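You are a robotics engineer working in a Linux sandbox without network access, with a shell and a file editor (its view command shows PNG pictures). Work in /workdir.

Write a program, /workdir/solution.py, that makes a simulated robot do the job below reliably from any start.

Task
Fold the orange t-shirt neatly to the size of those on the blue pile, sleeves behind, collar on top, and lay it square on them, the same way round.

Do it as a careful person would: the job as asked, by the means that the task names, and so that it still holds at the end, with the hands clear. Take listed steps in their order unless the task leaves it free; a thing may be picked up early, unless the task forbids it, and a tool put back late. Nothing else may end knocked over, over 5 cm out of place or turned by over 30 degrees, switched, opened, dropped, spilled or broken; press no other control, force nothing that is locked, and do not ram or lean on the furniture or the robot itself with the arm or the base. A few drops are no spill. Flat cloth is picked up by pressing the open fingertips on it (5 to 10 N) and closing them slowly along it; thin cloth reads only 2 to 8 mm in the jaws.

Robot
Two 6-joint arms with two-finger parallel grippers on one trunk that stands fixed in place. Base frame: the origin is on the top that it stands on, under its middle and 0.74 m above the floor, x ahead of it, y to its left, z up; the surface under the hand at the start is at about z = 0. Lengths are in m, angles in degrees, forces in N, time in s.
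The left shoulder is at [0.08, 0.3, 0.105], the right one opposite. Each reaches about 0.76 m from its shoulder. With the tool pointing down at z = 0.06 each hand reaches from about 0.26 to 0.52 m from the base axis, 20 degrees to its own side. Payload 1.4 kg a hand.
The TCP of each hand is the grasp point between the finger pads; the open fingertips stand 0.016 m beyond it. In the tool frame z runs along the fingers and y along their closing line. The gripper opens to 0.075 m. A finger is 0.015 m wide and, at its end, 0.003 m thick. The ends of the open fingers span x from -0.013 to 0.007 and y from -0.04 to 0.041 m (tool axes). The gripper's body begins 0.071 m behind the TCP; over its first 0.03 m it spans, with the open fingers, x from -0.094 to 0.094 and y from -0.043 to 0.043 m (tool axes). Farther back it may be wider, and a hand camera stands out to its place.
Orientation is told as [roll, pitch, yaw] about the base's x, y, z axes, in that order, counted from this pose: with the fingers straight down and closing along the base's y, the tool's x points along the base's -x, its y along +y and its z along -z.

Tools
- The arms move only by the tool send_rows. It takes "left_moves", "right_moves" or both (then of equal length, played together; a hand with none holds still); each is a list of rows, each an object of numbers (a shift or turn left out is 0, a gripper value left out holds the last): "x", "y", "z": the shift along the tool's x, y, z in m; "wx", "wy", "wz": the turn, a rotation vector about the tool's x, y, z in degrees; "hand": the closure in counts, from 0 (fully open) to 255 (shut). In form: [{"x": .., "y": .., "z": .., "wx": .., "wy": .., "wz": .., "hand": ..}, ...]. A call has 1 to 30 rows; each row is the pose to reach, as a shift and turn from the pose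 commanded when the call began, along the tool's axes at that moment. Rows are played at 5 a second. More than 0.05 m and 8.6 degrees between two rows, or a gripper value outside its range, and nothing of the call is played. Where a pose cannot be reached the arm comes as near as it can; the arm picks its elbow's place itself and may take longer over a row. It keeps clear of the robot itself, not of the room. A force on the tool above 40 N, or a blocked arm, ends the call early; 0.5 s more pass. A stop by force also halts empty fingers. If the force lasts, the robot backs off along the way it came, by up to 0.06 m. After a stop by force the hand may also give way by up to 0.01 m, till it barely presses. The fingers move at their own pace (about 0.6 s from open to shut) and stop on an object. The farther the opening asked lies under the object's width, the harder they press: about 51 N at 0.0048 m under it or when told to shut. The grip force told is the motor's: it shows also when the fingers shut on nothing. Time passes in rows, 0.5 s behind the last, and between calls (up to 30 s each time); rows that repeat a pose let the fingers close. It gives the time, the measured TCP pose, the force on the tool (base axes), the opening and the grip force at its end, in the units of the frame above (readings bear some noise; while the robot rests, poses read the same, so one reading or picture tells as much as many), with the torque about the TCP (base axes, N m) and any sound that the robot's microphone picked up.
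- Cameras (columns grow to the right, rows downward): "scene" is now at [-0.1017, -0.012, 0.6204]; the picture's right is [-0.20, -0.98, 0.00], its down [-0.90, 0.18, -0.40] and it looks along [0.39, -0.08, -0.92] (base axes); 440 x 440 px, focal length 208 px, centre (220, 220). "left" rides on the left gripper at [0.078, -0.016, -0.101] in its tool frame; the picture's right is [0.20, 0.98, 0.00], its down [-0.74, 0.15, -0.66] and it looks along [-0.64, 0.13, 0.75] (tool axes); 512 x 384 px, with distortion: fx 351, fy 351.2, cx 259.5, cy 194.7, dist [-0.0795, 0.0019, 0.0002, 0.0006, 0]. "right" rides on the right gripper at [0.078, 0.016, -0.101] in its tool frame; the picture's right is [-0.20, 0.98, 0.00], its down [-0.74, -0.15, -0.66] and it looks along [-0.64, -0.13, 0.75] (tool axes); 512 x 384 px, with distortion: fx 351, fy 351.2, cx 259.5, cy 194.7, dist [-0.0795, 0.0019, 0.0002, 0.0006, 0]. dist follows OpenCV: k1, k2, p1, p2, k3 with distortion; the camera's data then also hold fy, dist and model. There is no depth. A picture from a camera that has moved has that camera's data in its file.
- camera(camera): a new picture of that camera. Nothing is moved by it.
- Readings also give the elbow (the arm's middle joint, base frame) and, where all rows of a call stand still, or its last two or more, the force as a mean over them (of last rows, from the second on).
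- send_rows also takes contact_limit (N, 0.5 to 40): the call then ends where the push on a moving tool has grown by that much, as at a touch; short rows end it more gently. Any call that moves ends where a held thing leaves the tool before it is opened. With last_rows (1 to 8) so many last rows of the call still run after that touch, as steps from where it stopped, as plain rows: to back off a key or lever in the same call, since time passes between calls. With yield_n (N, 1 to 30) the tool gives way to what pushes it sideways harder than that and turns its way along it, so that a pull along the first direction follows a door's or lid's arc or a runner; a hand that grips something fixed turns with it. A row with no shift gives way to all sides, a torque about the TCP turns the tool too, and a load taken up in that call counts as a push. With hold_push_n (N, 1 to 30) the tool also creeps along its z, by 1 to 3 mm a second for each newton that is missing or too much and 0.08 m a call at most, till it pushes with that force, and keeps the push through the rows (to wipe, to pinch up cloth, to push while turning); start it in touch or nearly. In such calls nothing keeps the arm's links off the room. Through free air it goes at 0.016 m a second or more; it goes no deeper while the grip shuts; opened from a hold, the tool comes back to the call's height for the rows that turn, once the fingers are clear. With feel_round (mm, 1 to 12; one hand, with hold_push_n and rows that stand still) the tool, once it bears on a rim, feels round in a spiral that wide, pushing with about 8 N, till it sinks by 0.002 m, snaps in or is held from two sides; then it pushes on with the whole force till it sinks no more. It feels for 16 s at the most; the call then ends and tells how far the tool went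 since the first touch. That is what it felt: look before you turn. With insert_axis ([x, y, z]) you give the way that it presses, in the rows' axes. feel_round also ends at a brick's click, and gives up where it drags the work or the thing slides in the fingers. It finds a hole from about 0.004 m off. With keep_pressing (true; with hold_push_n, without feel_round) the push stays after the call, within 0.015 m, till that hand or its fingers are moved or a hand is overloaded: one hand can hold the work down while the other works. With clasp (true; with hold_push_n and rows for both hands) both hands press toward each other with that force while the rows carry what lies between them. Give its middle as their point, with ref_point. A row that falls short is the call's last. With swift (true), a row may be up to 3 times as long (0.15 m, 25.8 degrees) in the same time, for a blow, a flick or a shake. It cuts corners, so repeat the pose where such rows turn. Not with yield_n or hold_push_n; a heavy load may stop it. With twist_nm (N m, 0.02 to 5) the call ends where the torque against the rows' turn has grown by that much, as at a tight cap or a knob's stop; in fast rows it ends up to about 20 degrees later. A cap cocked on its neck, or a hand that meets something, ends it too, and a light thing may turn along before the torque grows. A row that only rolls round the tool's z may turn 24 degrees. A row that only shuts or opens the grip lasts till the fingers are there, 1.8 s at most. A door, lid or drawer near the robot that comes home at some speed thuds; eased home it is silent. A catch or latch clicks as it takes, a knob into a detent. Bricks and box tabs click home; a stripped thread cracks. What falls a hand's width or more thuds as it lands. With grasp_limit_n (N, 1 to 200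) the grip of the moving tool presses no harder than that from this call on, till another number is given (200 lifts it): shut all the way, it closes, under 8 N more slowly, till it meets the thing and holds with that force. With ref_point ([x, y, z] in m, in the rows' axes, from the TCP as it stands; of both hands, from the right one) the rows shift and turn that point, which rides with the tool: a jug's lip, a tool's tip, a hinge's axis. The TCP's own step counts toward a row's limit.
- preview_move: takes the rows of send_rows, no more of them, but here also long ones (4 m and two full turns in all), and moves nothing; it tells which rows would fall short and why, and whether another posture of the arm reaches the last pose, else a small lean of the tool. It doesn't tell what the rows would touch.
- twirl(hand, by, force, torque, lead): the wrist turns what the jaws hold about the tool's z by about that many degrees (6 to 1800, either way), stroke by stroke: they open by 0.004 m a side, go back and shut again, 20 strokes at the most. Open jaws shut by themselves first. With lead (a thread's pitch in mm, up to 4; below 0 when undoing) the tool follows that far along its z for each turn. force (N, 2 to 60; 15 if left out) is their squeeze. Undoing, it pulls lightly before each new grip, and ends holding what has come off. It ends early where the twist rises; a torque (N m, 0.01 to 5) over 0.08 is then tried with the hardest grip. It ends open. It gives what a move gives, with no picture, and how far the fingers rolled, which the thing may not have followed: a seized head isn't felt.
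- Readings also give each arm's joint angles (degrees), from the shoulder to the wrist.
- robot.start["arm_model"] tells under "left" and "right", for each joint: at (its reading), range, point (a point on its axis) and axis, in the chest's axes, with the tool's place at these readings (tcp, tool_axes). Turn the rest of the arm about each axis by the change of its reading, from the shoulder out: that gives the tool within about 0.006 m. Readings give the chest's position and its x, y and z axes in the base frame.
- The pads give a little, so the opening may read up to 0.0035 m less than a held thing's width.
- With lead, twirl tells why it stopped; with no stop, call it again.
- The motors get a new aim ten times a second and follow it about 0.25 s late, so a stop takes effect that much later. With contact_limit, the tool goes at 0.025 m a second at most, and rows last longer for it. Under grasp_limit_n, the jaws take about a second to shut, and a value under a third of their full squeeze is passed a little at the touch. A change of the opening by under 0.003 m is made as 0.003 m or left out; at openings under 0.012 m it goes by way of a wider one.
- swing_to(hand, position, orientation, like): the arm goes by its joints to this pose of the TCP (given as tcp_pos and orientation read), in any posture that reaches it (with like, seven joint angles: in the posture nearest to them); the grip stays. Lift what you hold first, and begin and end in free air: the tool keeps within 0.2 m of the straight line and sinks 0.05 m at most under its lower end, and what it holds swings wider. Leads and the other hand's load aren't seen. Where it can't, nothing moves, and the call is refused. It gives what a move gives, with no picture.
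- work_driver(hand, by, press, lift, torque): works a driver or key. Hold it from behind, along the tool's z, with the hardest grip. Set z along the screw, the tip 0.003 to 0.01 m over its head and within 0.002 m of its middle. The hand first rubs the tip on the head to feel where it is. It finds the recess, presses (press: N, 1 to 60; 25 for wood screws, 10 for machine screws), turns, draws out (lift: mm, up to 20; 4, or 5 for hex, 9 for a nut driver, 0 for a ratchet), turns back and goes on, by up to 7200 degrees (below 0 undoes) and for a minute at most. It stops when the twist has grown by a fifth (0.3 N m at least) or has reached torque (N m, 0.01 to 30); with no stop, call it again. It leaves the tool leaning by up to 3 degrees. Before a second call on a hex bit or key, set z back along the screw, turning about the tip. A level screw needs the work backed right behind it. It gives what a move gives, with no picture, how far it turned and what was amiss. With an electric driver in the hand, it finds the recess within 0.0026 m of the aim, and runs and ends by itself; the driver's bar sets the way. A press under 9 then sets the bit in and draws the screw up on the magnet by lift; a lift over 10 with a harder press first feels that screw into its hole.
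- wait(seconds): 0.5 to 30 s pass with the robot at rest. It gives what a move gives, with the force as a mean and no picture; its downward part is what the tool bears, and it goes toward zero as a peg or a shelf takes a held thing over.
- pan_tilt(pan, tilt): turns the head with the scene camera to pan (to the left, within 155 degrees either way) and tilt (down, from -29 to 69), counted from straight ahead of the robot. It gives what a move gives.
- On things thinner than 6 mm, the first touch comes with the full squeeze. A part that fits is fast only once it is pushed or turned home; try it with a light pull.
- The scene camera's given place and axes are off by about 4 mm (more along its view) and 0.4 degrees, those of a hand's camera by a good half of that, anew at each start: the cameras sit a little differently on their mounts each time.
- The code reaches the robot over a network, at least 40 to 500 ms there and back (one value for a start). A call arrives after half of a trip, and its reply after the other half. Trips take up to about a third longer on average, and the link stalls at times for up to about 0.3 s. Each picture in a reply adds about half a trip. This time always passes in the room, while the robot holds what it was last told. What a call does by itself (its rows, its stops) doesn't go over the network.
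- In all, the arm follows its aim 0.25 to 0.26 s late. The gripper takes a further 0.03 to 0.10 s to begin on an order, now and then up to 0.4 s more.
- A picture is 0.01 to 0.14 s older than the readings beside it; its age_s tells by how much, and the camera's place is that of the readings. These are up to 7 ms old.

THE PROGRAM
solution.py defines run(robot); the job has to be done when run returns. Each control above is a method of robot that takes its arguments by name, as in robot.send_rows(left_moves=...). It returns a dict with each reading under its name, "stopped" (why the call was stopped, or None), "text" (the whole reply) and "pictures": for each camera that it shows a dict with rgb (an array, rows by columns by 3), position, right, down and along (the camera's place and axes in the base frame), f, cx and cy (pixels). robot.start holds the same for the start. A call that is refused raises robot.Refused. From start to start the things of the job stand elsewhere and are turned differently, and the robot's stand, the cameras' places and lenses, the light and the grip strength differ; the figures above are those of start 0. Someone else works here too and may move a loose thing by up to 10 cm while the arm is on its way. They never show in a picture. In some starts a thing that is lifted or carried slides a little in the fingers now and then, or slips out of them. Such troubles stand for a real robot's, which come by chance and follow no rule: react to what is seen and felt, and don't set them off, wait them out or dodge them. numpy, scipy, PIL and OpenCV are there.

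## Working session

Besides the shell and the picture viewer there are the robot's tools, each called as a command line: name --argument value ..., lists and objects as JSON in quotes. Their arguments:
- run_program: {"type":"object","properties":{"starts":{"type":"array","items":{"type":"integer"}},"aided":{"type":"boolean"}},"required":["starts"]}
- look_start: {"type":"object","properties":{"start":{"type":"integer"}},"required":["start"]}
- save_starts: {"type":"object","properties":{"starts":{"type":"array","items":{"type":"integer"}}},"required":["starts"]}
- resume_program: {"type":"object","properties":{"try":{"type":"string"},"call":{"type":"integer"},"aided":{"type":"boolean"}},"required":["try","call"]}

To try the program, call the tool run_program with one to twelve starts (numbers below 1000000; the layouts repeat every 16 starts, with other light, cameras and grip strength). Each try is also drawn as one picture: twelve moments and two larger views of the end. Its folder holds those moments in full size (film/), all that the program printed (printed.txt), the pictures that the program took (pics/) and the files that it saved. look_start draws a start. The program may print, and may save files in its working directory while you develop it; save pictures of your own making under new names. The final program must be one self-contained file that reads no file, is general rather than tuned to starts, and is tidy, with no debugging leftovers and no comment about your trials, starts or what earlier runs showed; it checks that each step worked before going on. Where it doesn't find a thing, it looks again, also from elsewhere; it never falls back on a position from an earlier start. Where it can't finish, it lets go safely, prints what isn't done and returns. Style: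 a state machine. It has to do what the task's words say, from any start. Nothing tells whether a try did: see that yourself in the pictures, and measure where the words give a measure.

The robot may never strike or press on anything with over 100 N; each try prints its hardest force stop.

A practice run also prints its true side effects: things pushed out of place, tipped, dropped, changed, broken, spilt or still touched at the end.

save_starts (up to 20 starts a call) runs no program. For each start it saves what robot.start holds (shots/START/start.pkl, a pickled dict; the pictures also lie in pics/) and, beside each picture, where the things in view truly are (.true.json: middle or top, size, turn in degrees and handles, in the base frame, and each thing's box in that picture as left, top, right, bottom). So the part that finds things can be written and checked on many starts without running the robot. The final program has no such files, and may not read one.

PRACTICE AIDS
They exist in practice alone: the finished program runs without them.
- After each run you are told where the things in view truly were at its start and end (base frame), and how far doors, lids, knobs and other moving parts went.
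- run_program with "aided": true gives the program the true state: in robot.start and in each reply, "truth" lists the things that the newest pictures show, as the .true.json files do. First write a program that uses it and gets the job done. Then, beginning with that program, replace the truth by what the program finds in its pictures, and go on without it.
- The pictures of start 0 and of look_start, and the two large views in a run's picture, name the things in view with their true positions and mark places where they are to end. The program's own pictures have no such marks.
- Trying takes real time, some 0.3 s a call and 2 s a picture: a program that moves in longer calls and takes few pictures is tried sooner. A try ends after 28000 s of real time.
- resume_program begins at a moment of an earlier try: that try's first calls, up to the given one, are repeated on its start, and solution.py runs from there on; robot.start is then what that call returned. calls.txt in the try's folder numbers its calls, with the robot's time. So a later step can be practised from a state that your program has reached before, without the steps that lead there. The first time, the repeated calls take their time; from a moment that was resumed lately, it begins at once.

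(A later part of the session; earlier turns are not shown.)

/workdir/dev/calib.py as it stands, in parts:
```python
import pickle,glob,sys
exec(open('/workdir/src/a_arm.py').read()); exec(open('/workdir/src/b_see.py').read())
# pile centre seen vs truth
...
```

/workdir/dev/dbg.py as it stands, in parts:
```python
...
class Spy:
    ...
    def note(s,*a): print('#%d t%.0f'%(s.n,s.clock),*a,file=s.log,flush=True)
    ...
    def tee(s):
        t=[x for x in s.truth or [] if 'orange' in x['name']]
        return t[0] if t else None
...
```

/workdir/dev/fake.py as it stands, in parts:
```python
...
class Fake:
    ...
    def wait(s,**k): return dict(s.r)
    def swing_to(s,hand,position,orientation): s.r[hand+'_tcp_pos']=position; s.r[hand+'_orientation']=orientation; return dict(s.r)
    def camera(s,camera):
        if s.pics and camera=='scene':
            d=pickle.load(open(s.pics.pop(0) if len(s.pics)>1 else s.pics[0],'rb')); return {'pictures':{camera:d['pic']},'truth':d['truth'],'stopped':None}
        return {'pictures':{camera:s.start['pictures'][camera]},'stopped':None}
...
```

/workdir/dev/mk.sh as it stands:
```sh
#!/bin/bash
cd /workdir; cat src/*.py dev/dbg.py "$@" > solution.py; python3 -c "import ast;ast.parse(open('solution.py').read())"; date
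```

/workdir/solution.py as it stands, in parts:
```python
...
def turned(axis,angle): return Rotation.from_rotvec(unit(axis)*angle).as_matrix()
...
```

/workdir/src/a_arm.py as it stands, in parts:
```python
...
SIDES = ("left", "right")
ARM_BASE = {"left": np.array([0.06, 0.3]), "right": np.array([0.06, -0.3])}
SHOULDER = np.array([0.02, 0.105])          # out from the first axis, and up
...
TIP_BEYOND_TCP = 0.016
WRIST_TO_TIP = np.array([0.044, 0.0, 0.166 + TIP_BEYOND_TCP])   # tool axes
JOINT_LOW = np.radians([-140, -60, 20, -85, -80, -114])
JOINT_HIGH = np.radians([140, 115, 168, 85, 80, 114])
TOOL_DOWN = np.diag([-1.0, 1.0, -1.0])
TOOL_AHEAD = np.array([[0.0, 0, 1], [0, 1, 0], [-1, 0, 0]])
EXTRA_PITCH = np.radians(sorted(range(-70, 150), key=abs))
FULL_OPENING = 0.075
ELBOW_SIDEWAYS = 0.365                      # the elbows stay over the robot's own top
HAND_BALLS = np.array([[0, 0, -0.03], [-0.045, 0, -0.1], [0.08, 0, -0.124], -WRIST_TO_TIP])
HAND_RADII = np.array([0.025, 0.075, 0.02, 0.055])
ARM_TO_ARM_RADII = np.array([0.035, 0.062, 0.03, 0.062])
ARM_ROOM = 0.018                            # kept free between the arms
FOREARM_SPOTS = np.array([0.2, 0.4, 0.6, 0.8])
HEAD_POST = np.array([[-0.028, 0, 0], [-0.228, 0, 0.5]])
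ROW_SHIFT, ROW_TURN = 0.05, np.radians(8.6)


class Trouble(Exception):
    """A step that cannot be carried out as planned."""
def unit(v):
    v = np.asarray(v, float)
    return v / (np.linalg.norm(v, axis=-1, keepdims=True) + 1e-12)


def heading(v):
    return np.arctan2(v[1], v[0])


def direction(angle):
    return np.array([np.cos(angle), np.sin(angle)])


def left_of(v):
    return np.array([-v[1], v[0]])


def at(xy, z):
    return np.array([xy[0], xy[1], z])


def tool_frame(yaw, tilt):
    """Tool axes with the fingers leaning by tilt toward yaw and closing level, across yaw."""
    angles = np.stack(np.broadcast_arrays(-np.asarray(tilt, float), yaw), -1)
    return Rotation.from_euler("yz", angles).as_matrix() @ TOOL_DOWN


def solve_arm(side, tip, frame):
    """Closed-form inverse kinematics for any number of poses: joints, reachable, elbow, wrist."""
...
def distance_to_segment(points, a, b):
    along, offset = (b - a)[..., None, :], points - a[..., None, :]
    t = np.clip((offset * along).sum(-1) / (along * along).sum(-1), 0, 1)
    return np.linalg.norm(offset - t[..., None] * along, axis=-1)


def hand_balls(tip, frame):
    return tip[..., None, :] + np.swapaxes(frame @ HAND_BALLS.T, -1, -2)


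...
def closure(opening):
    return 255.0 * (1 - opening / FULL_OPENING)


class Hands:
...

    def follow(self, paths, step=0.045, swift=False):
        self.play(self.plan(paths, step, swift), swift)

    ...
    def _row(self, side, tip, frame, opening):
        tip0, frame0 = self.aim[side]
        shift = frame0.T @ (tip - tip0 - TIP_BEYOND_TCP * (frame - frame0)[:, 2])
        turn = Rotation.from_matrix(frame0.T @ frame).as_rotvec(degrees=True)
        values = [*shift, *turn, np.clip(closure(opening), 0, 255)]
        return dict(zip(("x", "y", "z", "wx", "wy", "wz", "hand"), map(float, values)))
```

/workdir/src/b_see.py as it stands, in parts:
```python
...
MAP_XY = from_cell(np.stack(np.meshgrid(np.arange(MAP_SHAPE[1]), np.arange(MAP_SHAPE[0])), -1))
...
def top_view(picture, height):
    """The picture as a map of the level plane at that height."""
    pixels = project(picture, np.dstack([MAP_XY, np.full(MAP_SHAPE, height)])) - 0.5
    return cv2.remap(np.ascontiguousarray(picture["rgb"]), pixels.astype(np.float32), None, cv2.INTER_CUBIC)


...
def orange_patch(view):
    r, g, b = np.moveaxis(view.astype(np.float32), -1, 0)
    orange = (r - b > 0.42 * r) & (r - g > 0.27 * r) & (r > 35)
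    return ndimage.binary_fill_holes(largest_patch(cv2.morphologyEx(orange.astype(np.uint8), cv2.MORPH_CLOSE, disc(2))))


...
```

View /tmp/a.png

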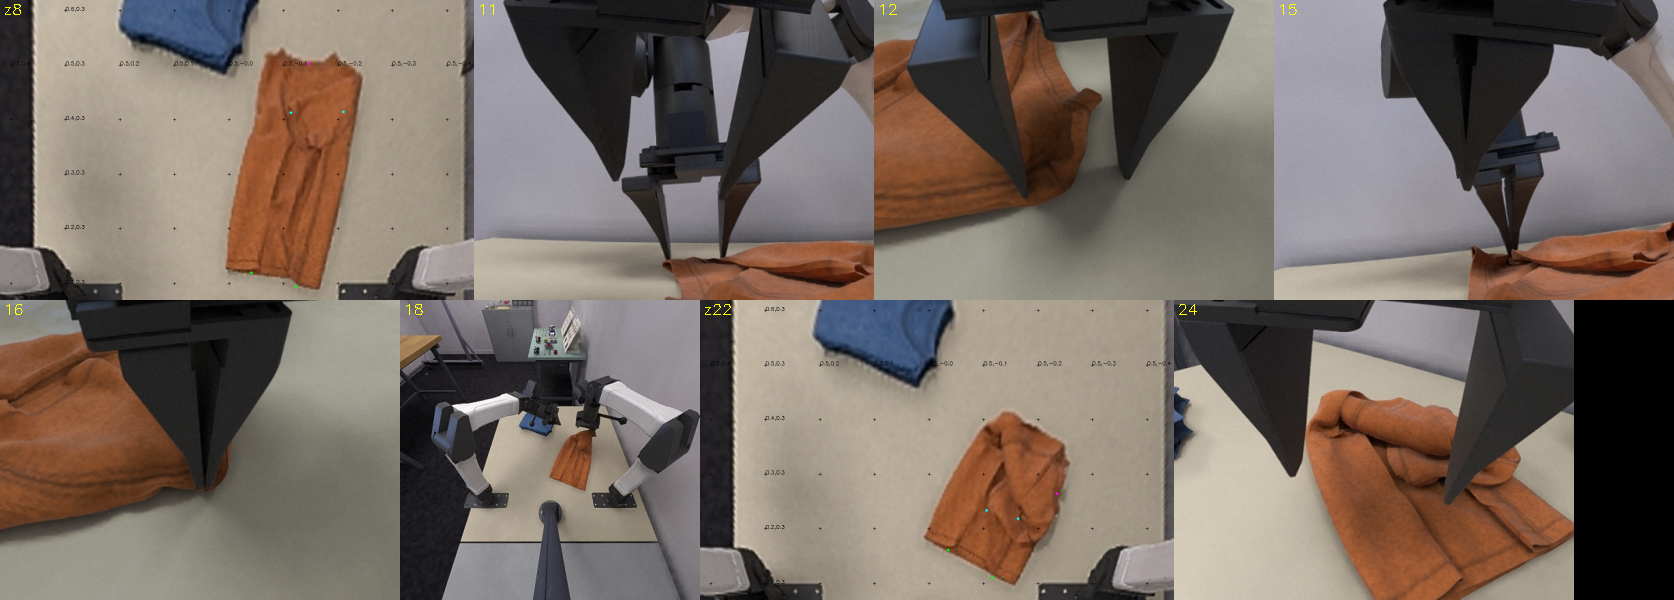

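```bash
cd /workdir && cp src/a_arm.py dev/a_arm_old.txt && python3 - <<'E'
s=open('src/a_arm.py').read()
a=s.index('def hand_balls'); head=s[:a]
head=head.replace("EXTRA_PITCH = np.radians(sorted(range(-70, 150), key=abs))\n","")
head=head.replace("""ARM_TO_ARM_RADII = np.array([0.035, 0.062, 0.03, 0.062])
""","""ARM_RADII = np.array([0.035, 0.062, 0.03, 0.062, 0.05, 0.05, 0.05, 0.05])   # hand, then forearm
HULL_BALLS = np.array([[0, 0, -0.1], [0.08, 0, -0.124], -WRIST_TO_TIP])     # housing, camera, wrist
HULL_RADII = np.array([0.05, 0.028, 0.048])
""")
head=head.replace("""ROW_SHIFT, ROW_TURN = 0.05, np.radians(8.6)
""","""ROW_TURN = np.radians(8.1)
STATION_GAP = 0.05                          # the wrist is checked this often along a path
WRIST_OFFSETS = np.radians(np.stack(np.meshgrid(
    np.arange(-50, 121, 10), np.arange(-45, 46, 15), np.arange(-45, 46, 15)), -1).reshape(-1, 3))
""")
head=head.replace("""def tool_frame(yaw, tilt):""","""def turned(axis, angle):
    return Rotation.from_rotvec(unit(axis) * np.asarray(angle, float)[..., None]).as_matrix()


def tool_frame(yaw, tilt):""")
body='''def balls_on_hand(tip, frame, centres):
    return tip[..., None, :] + np.swapaxes(frame @ centres.T, -1, -2)


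def arm_balls(side, tip, frame):
    _, _, elbow, wrist = solve_arm(side, tip, frame)
    forearm = wrist[..., None, :] + FOREARM_SPOTS[:, None] * (elbow + [0, 0, 0.05] - wrist)[..., None, :]
    return np.concatenate([balls_on_hand(tip, frame, HAND_BALLS), forearm], -2)


def room_between(balls, others):
    """The gap between two arms, each given by its balls."""
    gaps = np.linalg.norm(balls[..., :, None, :] - others[..., None, :, :], axis=-1)
    return (gaps - ARM_RADII[:, None] - ARM_RADII).min((-1, -2))


def room_to_body(side, tip, frame, elbow):
    """How far the hand stays from its own arm and from the head's post."""
    balls, foot = balls_on_hand(tip, frame, HAND_BALLS), at(ARM_BASE[side], 0.0)
    shoulder = at(ARM_BASE[side], SHOULDER[1])
    gaps = np.minimum.reduce([distance_to_segment(balls, foot, shoulder) - 0.058,
                              distance_to_segment(balls, shoulder, elbow) - 0.045,
                              distance_to_segment(balls, *HEAD_POST) - 0.094])
    return (gaps - HAND_RADII).min(-1)


class Oblong:
    """A rectangle on the table; axis points along its length."""

    def __init__(self, centre, axis, length, width):
        self.centre, self.axis, self.length, self.width = np.asarray(centre, float), unit(axis), length, width

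    def point(self, along, across):
        return self.centre + along * self.axis + across * left_of(self.axis)

    def distance(self, xy):
        """Distance from its border, negative inside."""
        beyond = np.abs((xy - self.centre) @ np.c_[self.axis, left_of(self.axis)]) - [self.length / 2, self.width / 2]
        return np.linalg.norm(np.maximum(beyond, 0), axis=-1) + np.minimum(beyond.max(-1), 0)


class Table:
    """What stands round the hands: the top with its far edge, the room at the sides, and the pile."""

    def __init__(self):
        self.far, self.room = 0.5, {side: 0.42 for side in SIDES}
        self.pile, self.pile_top = None, 0.042

    def usable(self, side, tip, frame):
        _, reachable, elbow, _ = solve_arm(side, tip, frame)
        hull = balls_on_hand(tip, frame, HULL_BALLS)
        gaps = [hull[..., 2], self.room["left"] - hull[..., 1], self.room["right"] + hull[..., 1]]
        if self.pile is not None:
            gaps.append(np.hypot(np.maximum(self.pile.distance(hull[..., :2]), 0),
                                 np.maximum(hull[..., 2] - self.pile_top, 0)))
        clear = (np.min(gaps, 0) - HULL_RADII).min(-1) > 0.006
        return reachable & clear & (room_to_body(side, tip, frame, elbow) > 0.02)


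def wrist_angles(side, tip, frame):
    """Pitch in the arm's plane, splay out of it and roll, the last two kept within their ranges."""
    joints = solve_arm(side, tip, frame)[0]
    pitch = np.pi / 2 - joints[1] - joints[2] - joints[3]
    return np.r_[pitch, np.clip(joints[4:], JOINT_LOW[4:] + 1e-3, JOINT_HIGH[4:] - 1e-3)]


def wrist_frame(side, tip, angles):
    local = Rotation.from_euler("YZX", angles.reshape(-1, 3) * [-1, 1, 1]).as_matrix() @ TOOL_AHEAD
    local = local.reshape(*angles.shape, 3)
    out = tip[..., :2] - ARM_BASE[side]
    aside = np.clip((local @ WRIST_TO_TIP)[..., 1] / np.linalg.norm(out, axis=-1), -1, 1)
    swing = np.arctan2(out[..., 1], out[..., 0]) - np.arcsin(aside)
    return Rotation.from_euler("z", swing.reshape(-1, 1)).as_matrix().reshape(local.shape) @ local


def eased_wrist(table, side, tips, wanted, others):
    """Wrist angles along a path that keep it in reach and clear, as near to the wanted ones as may be."""
    angles = wanted[1:, None] + WRIST_OFFSETS
    spots = np.broadcast_to(tips[1:, None], angles.shape)
    frames = wrist_frame(side, spots, angles)
    usable = table.usable(side, spots, frames)
    offsets, totals, trail = np.zeros((1, 3)), np.zeros(1), []
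    for k, good in enumerate(usable):
        if not good.any():
            raise Trouble(f"the {side} hand cannot reach {tips[k + 1].round(3)}")
        options = WRIST_OFFSETS[good]
        cost = (options ** 2).sum(-1) * (10 if tips[k + 1, 2] < 0.03 else 1)
        if others is not None:
            room = room_between(arm_balls(side, spots[k, good], frames[k, good]), others[k + 1])
            cost = cost + 400 * np.maximum(0, ARM_ROOM + 0.012 - room)
        best = cost.argsort()[:150]
        steps = totals[:, None] + 4 * ((offsets[:, None] - options[best]) ** 2).sum(-1)
        offsets, totals = options[best], steps.min(0) + cost[best]
        trail.append((offsets, steps.argmin(0)))
    eased, choice = wanted.copy(), totals.argmin()
    for k in range(len(trail), 0, -1):
        eased[k] += trail[k - 1][0][choice]
        choice = trail[k - 1][1][choice]
    return eased


def other(side):
    return SIDES[1 - SIDES.index(side)]


class Hands:
    """Moves the fingertips along paths in the base frame and keeps track of the commanded poses."""

    def __init__(self, robot, table):
        self.robot, self.table = robot, table
        self.reading = robot.start
        self.aim = {side: self.measured(side) for side in SIDES}
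        self.opening = {side: FULL_OPENING for side in SIDES}

    def measured(self, side):
        frame = Rotation.from_euler("xyz", self.reading[side + "_orientation"], degrees=True).as_matrix() @ TOOL_DOWN
        return np.array(self.reading[side + "_tcp_pos"]) + TIP_BEYOND_TCP * frame[:, 2], frame

    def tip(self, side):
        return self.aim[side][0].copy()

    def width(self, side):
        return self.reading[side + "_gripper_width"]

    def swing(self, side, tip, frame):
        angles = Rotation.from_matrix(frame @ TOOL_DOWN).as_euler("xyz", degrees=True)
        tcp = tip - TIP_BEYOND_TCP * frame[:, 2]
        self.reading = self.robot.swing_to(hand=side, position=tcp.tolist(), orientation=angles.tolist())
        self.aim[side] = (tip, frame)

    def plan(self, paths, step=0.045, swift=False):
        """Rows for paths: per hand, equally many waypoints (tip, frame or None, opening or None)."""
        states = {side: self._states(side, path) for side, path in paths.items()}
        lengths = np.max([np.linalg.norm(np.diff(state[:, :3], axis=0), axis=1) for state in states.values()], 0)
        corners = np.r_[0, np.cumsum(np.ceil(lengths / STATION_GAP + 1e-6))].astype(int)
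        states = {side: resampled(state, corners, np.arange(corners[-1] + 1)) for side, state in states.items()}
        self._ease(states)
        fine = np.linspace(0, corners[-1], 8 * corners[-1] + 1)
        sizes = np.max([self._row_sizes(side, resampled(state, np.arange(len(state)), fine), step, swift)
                        for side, state in states.items()], 0)
        progress = np.r_[0, np.cumsum(sizes + 1e-6)]
        marks = [np.linspace(a, b, int(b - a + 0.999) + 1 + (b - a < 1e-3))[1:]
                 for a, b in zip(progress[8 * corners[:-1]], progress[8 * corners[1:]])]
        times = np.interp(np.concatenate(marks), progress, fine)
        states = {side: resampled(state, np.arange(len(state)), times) for side, state in states.items()}
        if self._room(states).min() < min(ARM_ROOM, self._room({}).min() - 0.002):
            raise Trouble("the arms would come too near each other")
        return {side: list(zip(*self._poses(side, state), state[:, 6])) for side, state in states.items()}

    def _states(self, side, path):
        """Tip, wrist angles and opening: as they are now, then at each waypoint."""
        (tip, frame), opening = self.aim[side], self.opening[side]
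        states = [np.r_[tip, wrist_angles(side, tip, frame), opening]]
        for tip, new_frame, new_opening in path:
            frame = frame if new_frame is None else new_frame
            opening = opening if new_opening is None else new_opening
            states.append(np.r_[tip, wrist_angles(side, np.asarray(tip, float), frame), opening])
        return np.array(states)

    @staticmethod
    def _poses(side, state):
        return state[:, :3], wrist_frame(side, state[:, :3], state[:, 3:6])

    def _balls(self, side, states):
        return arm_balls(side, *(self._poses(side, states[side]) if side in states else self.aim[side]))

    def _room(self, states):
        return room_between(*(self._balls(side, states) for side in SIDES))

    def _ease(self, states):
        """Turns the wrists away from what was asked where the reach or the other arm needs it."""
        wanted = {side: state[:, 3:6].copy() for side, state in states.items()}
        for side, state in states.items():
            if not self.table.usable(side, *self._poses(side, state[1:])).all():
                state[:, 3:6] = eased_wrist(self.table, side, state[:, :3], wanted[side], None)
        for side in 2 * list(states):
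            if self._room(states)[1:].min() > ARM_ROOM + 0.004:
                return
            others = np.broadcast_to(self._balls(other(side), states), (len(states[side]), len(ARM_RADII), 3))
            states[side][:, 3:6] = eased_wrist(self.table, side, states[side][:, :3], wanted[side], others)

    def _row_sizes(self, side, state, step, swift):
        tips, frames = self._poses(side, state)
        shifts = np.linalg.norm(np.diff(tips - TIP_BEYOND_TCP * frames[:, :, 2], axis=0), axis=1)
        turns = Rotation.from_matrix(np.swapaxes(frames[:-1], 1, 2) @ frames[1:]).magnitude()
        return np.maximum(shifts / step, turns / (3 * ROW_TURN if swift else ROW_TURN))

'''
a=s.index('    def follow(self'); tail=s[a:].replace("np.clip(closure(opening), 0, 255)","np.clip(255 * (1 - opening / FULL_OPENING), 0, 255)")
head=head.replace("def tool_frame(yaw","""def resampled(values, given, wanted):
    return np.stack([np.interp(wanted, given, column) for column in values.T], -1)


def tool_frame(yaw""")
open('src/a_arm.py','w').write(head+body+tail)
E
cp dev/common.py dev/common_old.txt
cat > dev/common.py <<'E'
A=np.array
PARK={s:(at([0.30,ARM_BASE[s][1]*1.1],0.22),tool_frame(0.,np.radians(25))) for s in SIDES}
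def park(H):
    H.follow({s:[(*PARK[s],None)] for s in SIDES},step=0.1,swift=True)
def look(H,h=0.008):
    pic=H.robot.camera(camera='scene')['pictures']['scene']; return top_view(pic,h)
def descr(F): return 'yaw%.0f tilt%.0f lean%.0f'%(np.degrees(heading(F[:2,1])-np.pi/2),np.degrees(np.arcsin(-F[2,0])),np.degrees(np.arcsin(F[2,1])))
def resync(robot,here=False,pile=(0.587,0.073,165)):
    robot=Spy(robot)
    robot.start=robot.wait(seconds=0.5)
    T=Table(); T.pile=Oblong(pile[:2],direction(np.radians(pile[2]+90)),0.229,0.189)
    H=Hands(robot,T)
    for s in SIDES:
        if here: H.swing(s,*H.measured(s)); H.opening[s]=0. if robot.start[s+'_grip_force']>3 else H.width(s)
        else: H.swing(s,*PARK[s])
    return robot,H
def peek(H,side,target,dist=0.2,elev=35):
    "move that hand so that its camera looks at the target, take a picture"
    cam=A([0.078,0.016*(1 if side=='right' else -1),-0.101]); along=A([-0.64,0.13*(-1 if side=='right' else 1),0.75])
    az=heading(target[:2]-ARM_BASE[side]); best=None
    for yaw in az+np.radians([0,-15,15,-30,30,-45,45]):
        F=tool_frame(yaw,np.radians(50-elev)); al=F@along
        tip=target-al*dist-F@cam+F[:,2]*0.016
        tip=tip+[0,0,max(0,0.08-tip[2])]
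        if H.table.usable(side,tip,F): break
    H.follow({side:[(tip,F,0.075)]},step=0.08,swift=True)
    H.robot.camera(camera=side)
def let_go(H,sides,gap=0.02):
    P={s:H.aim[s] for s in sides}
    H.follow({s:[(Q+[0,0,0.002],G,gap),(Q-G[:,2]*0.01+[0,0,0.002],G,gap),(Q-G[:,2]*0.035,G,gap),(Q-G[:,2]*0.05+[0,0,0.03],G,gap)] for s,(Q,G) in P.items()})
def rail(H,Y,frames,pts,**k):
    "both hands along the same x,z track; pts: (x,z,pitch)"
    H.follow({s:[(A([x,Y[s],z])+frames[s][1],turned([0,-1,0],np.radians(p))@frames[s][0],None) for x,z,p in pts] for s in SIDES},**k)
def grasp_options(H,side,xy,close,slack=20,lean=0.,z=0.0):
    "close: unit vector (inward for an edge); lean>0 puts the outer finger lower"
    dev,flip,tilt=(g.ravel() for g in np.meshgrid(np.radians(np.arange(-slack,slack+1,10)),(-1,1),np.radians(np.arange(-40,51,5)),indexing='ij'))
    F=turned(-at(left_of(close),0),lean)@tool_frame(heading(close)+dev+flip*np.pi/2,tilt)
    ok=H.table.usable(side,at(xy,z),F)&H.table.usable(side,at(xy,z+0.04),F)
    j=solve_arm(side,at(xy,z),F)[0]
    cost=2*tilt**2+np.abs(tilt)*0.3+np.abs(dev)+0.03*j[:,5]**4
    return F[ok],cost[ok]
def choose2(H,T,slack=20,lean=0.,z=0.):
    "T: side->(xy,close); a hand not in T stays"
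    O={s:grasp_options(H,s,*T[s],slack,lean,z) if s in T else (H.aim[s][1][None],np.zeros(1)) for s in SIDES}
    if not len(O['left'][1])*len(O['right'][1]): raise Trouble('no grasp')
    B={s:arm_balls(s,np.tile(at(T[s][0],z+0.02) if s in T else H.tip(s),(len(O[s][0]),1)),O[s][0]) for s in SIDES}
    room=room_between(B['left'][:,None],B['right'][None])
    c=O['left'][1][:,None]+O['right'][1]+60*np.maximum(0,0.035-room); i,j=np.unravel_index(c.argmin(),c.shape)
    R={'left':O['left'][0][i],'right':O['right'][0][j]}; H.robot.note('choose',{s:descr(R[s]) for s in T},'room %.3f'%room[i,j])
    return {s:R[s] for s in T}
def pinch4(H,G,op=0.04,z=-0.008,cams=False):
    "G: side->(held point, inward dir or None, frame); with inward the inner finger stays where it lands"
    def P(s,o): p,n,F=G[s]; return p if n is None else p-n*o/2
    def Z(s,o): return abs(G[s][2][2,1])*o/2
    H.follow({s:[(at(P(s,op),z+0.08),G[s][2],op)] for s in G},step=0.1,swift=True)
    H.follow({s:[(at(P(s,op),zz+Z(s,op)),G[s][2],None) for zz in (z+0.04,z+0.012,z,z)] for s in G})
    H.robot.note('touch',{s:(H.measured(s)[0].round(4).tolist(),H.reading[s+'_ft_force'][2]) for s in G})
    if cams:
        for s in G: H.robot.camera(camera=s)
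    os_=[o for o in np.arange(op-0.009,0.004,-0.009)]+[0.]
    H.follow({s:[(at(P(s,o),z+Z(s,o)+0.002*(1-o/op)),None,o) for o in os_]+[(at(P(s,0.),z+dz),None,0.) for dz in (0.0035,0.005,0.01,0.02)] for s in G})
    if cams:
        for s in G: H.robot.camera(camera=s)
    H.robot.note('held',{s:H.width(s) for s in G})
def rot2(a): return A([[np.cos(a),-np.sin(a)],[np.sin(a),np.cos(a)]])
def slide_plan(H,C,centre,goal,turn,n=7):
    "C: side->contact; returns side->(tips,frames)"
    ts=np.linspace(0,1,n); O={}
    for s,c in C.items():
        tips=A([at(centre+(goal-centre)*t+rot2(turn*t)@(c-centre),0.) for t in ts])
        yaw,t0,t1=(g.ravel() for g in np.meshgrid(np.radians(np.arange(-180,180,15)),np.radians(np.arange(-30,41,10)),np.radians(np.arange(-30,41,10)),indexing='ij'))
        F=tool_frame((yaw[:,None]+turn*ts).ravel(),(t0[:,None]+(t1-t0)[:,None]*ts).ravel()).reshape(-1,n,3,3)
        T=np.broadcast_to(tips,F.shape[:2]+(3,))
        ok=H.table.usable(s,T,F).all(1)&H.table.usable(s,T[:,[0,-1]]+[0,0,0.07],F[:,[0,-1]]).all(1)
        cost=np.abs(t0)+np.abs(t1); i=np.flatnonzero(ok); i=i[cost[i].argsort()[:60]]
        if not len(i): raise Trouble('no slide '+s)
        O[s]=(T[i],F[i],cost[i])
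    if len(C)==1: s=list(C)[0]; return {s:(O[s][0][0],O[s][1][0])}
    room=room_between(arm_balls('left',*O['left'][:2])[:,None],arm_balls('right',*O['right'][:2])[None]).min(-1)
    c=O['left'][2][:,None]+O['right'][2]+60*np.maximum(0,0.035-room); i,j=np.unravel_index(c.argmin(),c.shape)
    H.robot.note('slide room',room[i,j],[descr(f) for f in O['left'][1][i][[0,-1]]],[descr(f) for f in O['right'][1][j][[0,-1]]])
    return {'left':(O['left'][0][i],O['left'][1][i]),'right':(O['right'][0][j],O['right'][1][j])}
def slide(H,C,centre,goal,turn,z=-0.002,op=0.075):
    P=slide_plan(H,C,centre,goal,turn)
    H.follow({s:[(T[0]+[0,0,0.07],F[0],op)] for s,(T,F) in P.items()},step=0.1,swift=True)
    H.follow({s:[(T[0]+[0,0,zz],F[0],op) for zz in (0.025,z,z)] for s,(T,F) in P.items()})
    H.robot.note('press',{s:(H.measured(s)[0].round(4).tolist(),H.reading[s+'_ft_force'][2]) for s in P})
    H.follow({s:[(t+[0,0,z],f,op) for t,f in zip(T[1:],F[1:])]+[(T[-1]+[0,0,zz],F[-1],op) for zz in (z,0.02,0.07)] for s,(T,F) in P.items()},step=0.03)
def rect_of(view,towards):
    m=orange_patch(view); P=MAP_XY[m].astype(np.float32); (cx,cy),(w,h),ang=cv2.minAreaRect(P)
    a=max([direction(np.radians(ang)+k*np.pi/2) for k in range(4)],key=lambda d:d@towards); l=left_of(a)
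    return A([cx,cy]),a,np.ptp(P@a),np.ptp(P@l)
E
cat > dev/exp9.py <<'E'
def run(robot):
    robot,H=resync(robot)
    try:
        c=A([0.267,0.005]); a=A([0,1.])
        slide(H,{'left':c+a*0.115,'right':c-a*0.115},c,A([0.30,-0.15]),np.radians(-22))
        park(H); v=look(H)
        c,a,L,W=rect_of(v,A([0,1.])) if 'fk' not in os.getcwd() else (A([0.3,-0.145]),direction(1.22),0.425,0.19)
        l=left_of(a); robot.note(c,a,L,W)
        top=c+a*L/2; sg={'left':1,'right':-1}
        P={s:top-a*0.058+l*sg[s]*0.075 for s in SIDES}
        F=choose2(H,{s:(P[s]+a*0.012,-a) for s in SIDES},slack=20,lean=np.radians(5))
        pinch4(H,{s:(P[s],-a,F[s]) for s in SIDES},op=0.05,cams=True)
        def go(pts,**k): H.follow({s:[(at(P[s]+a*d+l*sg[s]*0.003,z),turned(-at(l,0),np.radians(p))@F[s],None) for d,z,p in pts] for s in SIDES},**k)
        go([(0.01,0.06,0),(0.06,0.16,0),(0.0,0.17,0)],step=0.035)
        robot.camera(camera='scene')
        hem=A(robot.tee()['own_corners'])[:2,:2].mean(0) if 'fk' not in os.getcwd() else c-a*0.08
        d=(hem-P['left'])@a+0.025; robot.note('d',d)
        go([(d+0.13,0.15,0),(d+0.03,0.06,0),(d,0.025,0)],step=0.035)
        let_go(H,SIDES,0.025)
        park(H); look(H); peek(H,'left',A([0.3,-0.12,0.02]),dist=0.3,elev=35)
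    except Exception as e:
        robot.note('EXC',traceback.format_exc()); print('EXC',e)
E
dev/mk.sh dev/common.py dev/exp9.py; time python3 dev/fake.py 11; cat /tmp/fk_start11/log.txt | cut -c1-200
```

```text
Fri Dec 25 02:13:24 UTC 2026
11 clock 25
  1 wait t0.0 w0
  2 swing_to t0.0 w0 L [0.2932381078121488, 0.33, 0.2345009245925864] F[0.0, -0.2, -0.3] w0.0750 g0
  3 swing_to t0.0 w0 R [0.2932381078121488, -0.33, 0.2345009245925864] F[-0.1, -0.1, -0.7] w0.0750 g0
#3 t0 slide room 0.039368382401966356 ['yaw60 tilt-0 lean0', 'yaw38 tilt-0 lean0'] ['yaw-225 tilt-0 lean0', 'yaw-247 tilt-0 lean0']
  4 send_rows t1.9 w0 L [0.267, 0.12, 0.086] F[0.0, -0.2, -0.3] w0.0750 g50 R [0.267, -0.11, 0.086] F[-0.1, -0.1, -0.7] w0.0750 g50 n=6 | 
  5 send_rows t3.2 w0 L [0.267, 0.12, 0.014] F[0.0, -0.2, -0.3] w0.0750 g50 R [0.267, -0.11, 0.014] F[-0.1, -0.1, -0.7] w0.0750 g50 n=3 | 
#5 t3 press {'left': ([0.267, 0.12, -0.002], -0.3), 'right': ([0.267, -0.11, -0.002], -0.7)}
  6 send_rows t6.5 w0 L [0.34308, -0.04337, 0.086] F[0.0, -0.2, -0.3] w0.0750 g50 R [0.25692, -0.25663, 0.086] F[-0.1, -0.1, -0.7] w0.0750 g50 n=13 | 
  7 send_rows t8.2 w0 L [0.29324, 0.33, 0.2345] F[0.0, -0.2, -0.3] w0.0750 g50 R [0.29324, -0.33, 0.2345] F[-0.1, -0.1, -0.7] w0.0750 g50 n=5 | 
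  8 camera t8.2 w0 scene
#8 t8 [ 0.3   -0.145] [0.34364575 0.93909936] 0.425 0.19
#8 t8 choose {'left': 'yaw-180 tilt-38 lean5', 'right': 'yaw-210 tilt-1 lean5'} room 0.038
  9 send_rows t10.5 w0 L [0.28134, 0.05038, 0.08452] F[0.0, -0.2, -0.3] w0.0500 g50 R [0.43061, -0.00285, 0.08791] F[-0.1, -0.1, -0.7] w0.0500 g50 n=8 | 
  10 send_rows t12.2 w0 L [0.28134, 0.05038, 0.00657] F[0.0, -0.2, -0.3] w0.0500 g50 R [0.43259, -0.00089, 0.01008] F[-0.1, -0.1, -0.7] w0.0500 g50 n=5 | 
#10 t12 touch {'left': ([0.2913, 0.0493, -0.0059], -0.3), 'right': ([0.4321, -0.0022, -0.0059], -0.7)}
  11 camera t12.2 w0 left
  12 camera t12.2 w0 right
  13 send_rows t14.9 w0 L [0.27275, 0.0269, 0.02452] F[0.0, -0.2, -0.3] w0.0030 g50 R [0.424, -0.02437, 0.02793] F[-0.1, -0.1, -0.7] w0.0030 g50 n=10 | 
  14 camera t14.9 w0 left
  15 camera t14.9 w0 right
#15 t15 held {'left': 0.003, 'right': 0.003}
  16 send_rows t17.2 w0 L [0.26994, 0.02799, 0.18252] F[0.0, -0.2, -0.3] w0.0030 g50 R [0.42277, -0.02916, 0.18539] F[-0.1, -0.1, -0.7] w0.0030 g50 n=8 | 
  17 camera t17.2 w0 scene
#17 t17 d -0.20950000000000005
  18 send_rows t19.7 w1 L [0.19794, -0.16881, 0.03752] F[0.0, -0.2, -0.3] w0.0030 g50 R [0.3548, -0.22213, 0.04093] F[-0.1, -0.1, -0.7] w0.0030 g50 n=9 | 
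  19 send_rows t21.2 w1 L [0.16696, -0.16558, 0.10663] F[0.0, -0.2, -0.3] w0.0250 g50 R [0.35623, -0.21801, 0.12074] F[-0.1, -0.1, -0.7] w0.0250 g50 n=4 | 
  20 send_rows t23.5 w1 L [0.29324, 0.33, 0.2345] F[0.0, -0.2, -0.3] w0.0250 g50 R [0.29323, -0.32999, 0.23449] F[-0.1, -0.1, -0.7] w0.0250 g50 n=8 | 
  21 camera t23.5 w1 scene
  22 send_rows t25.2 w1 L [0.20948, -0.00794, 0.11027] F[0.0, -0.2, -0.3] w0.0750 g50 n=5 | 
  23 camera t25.2 w1 left
real	0m1.482s
user	0m1.133s
sys	0m0.266s
```

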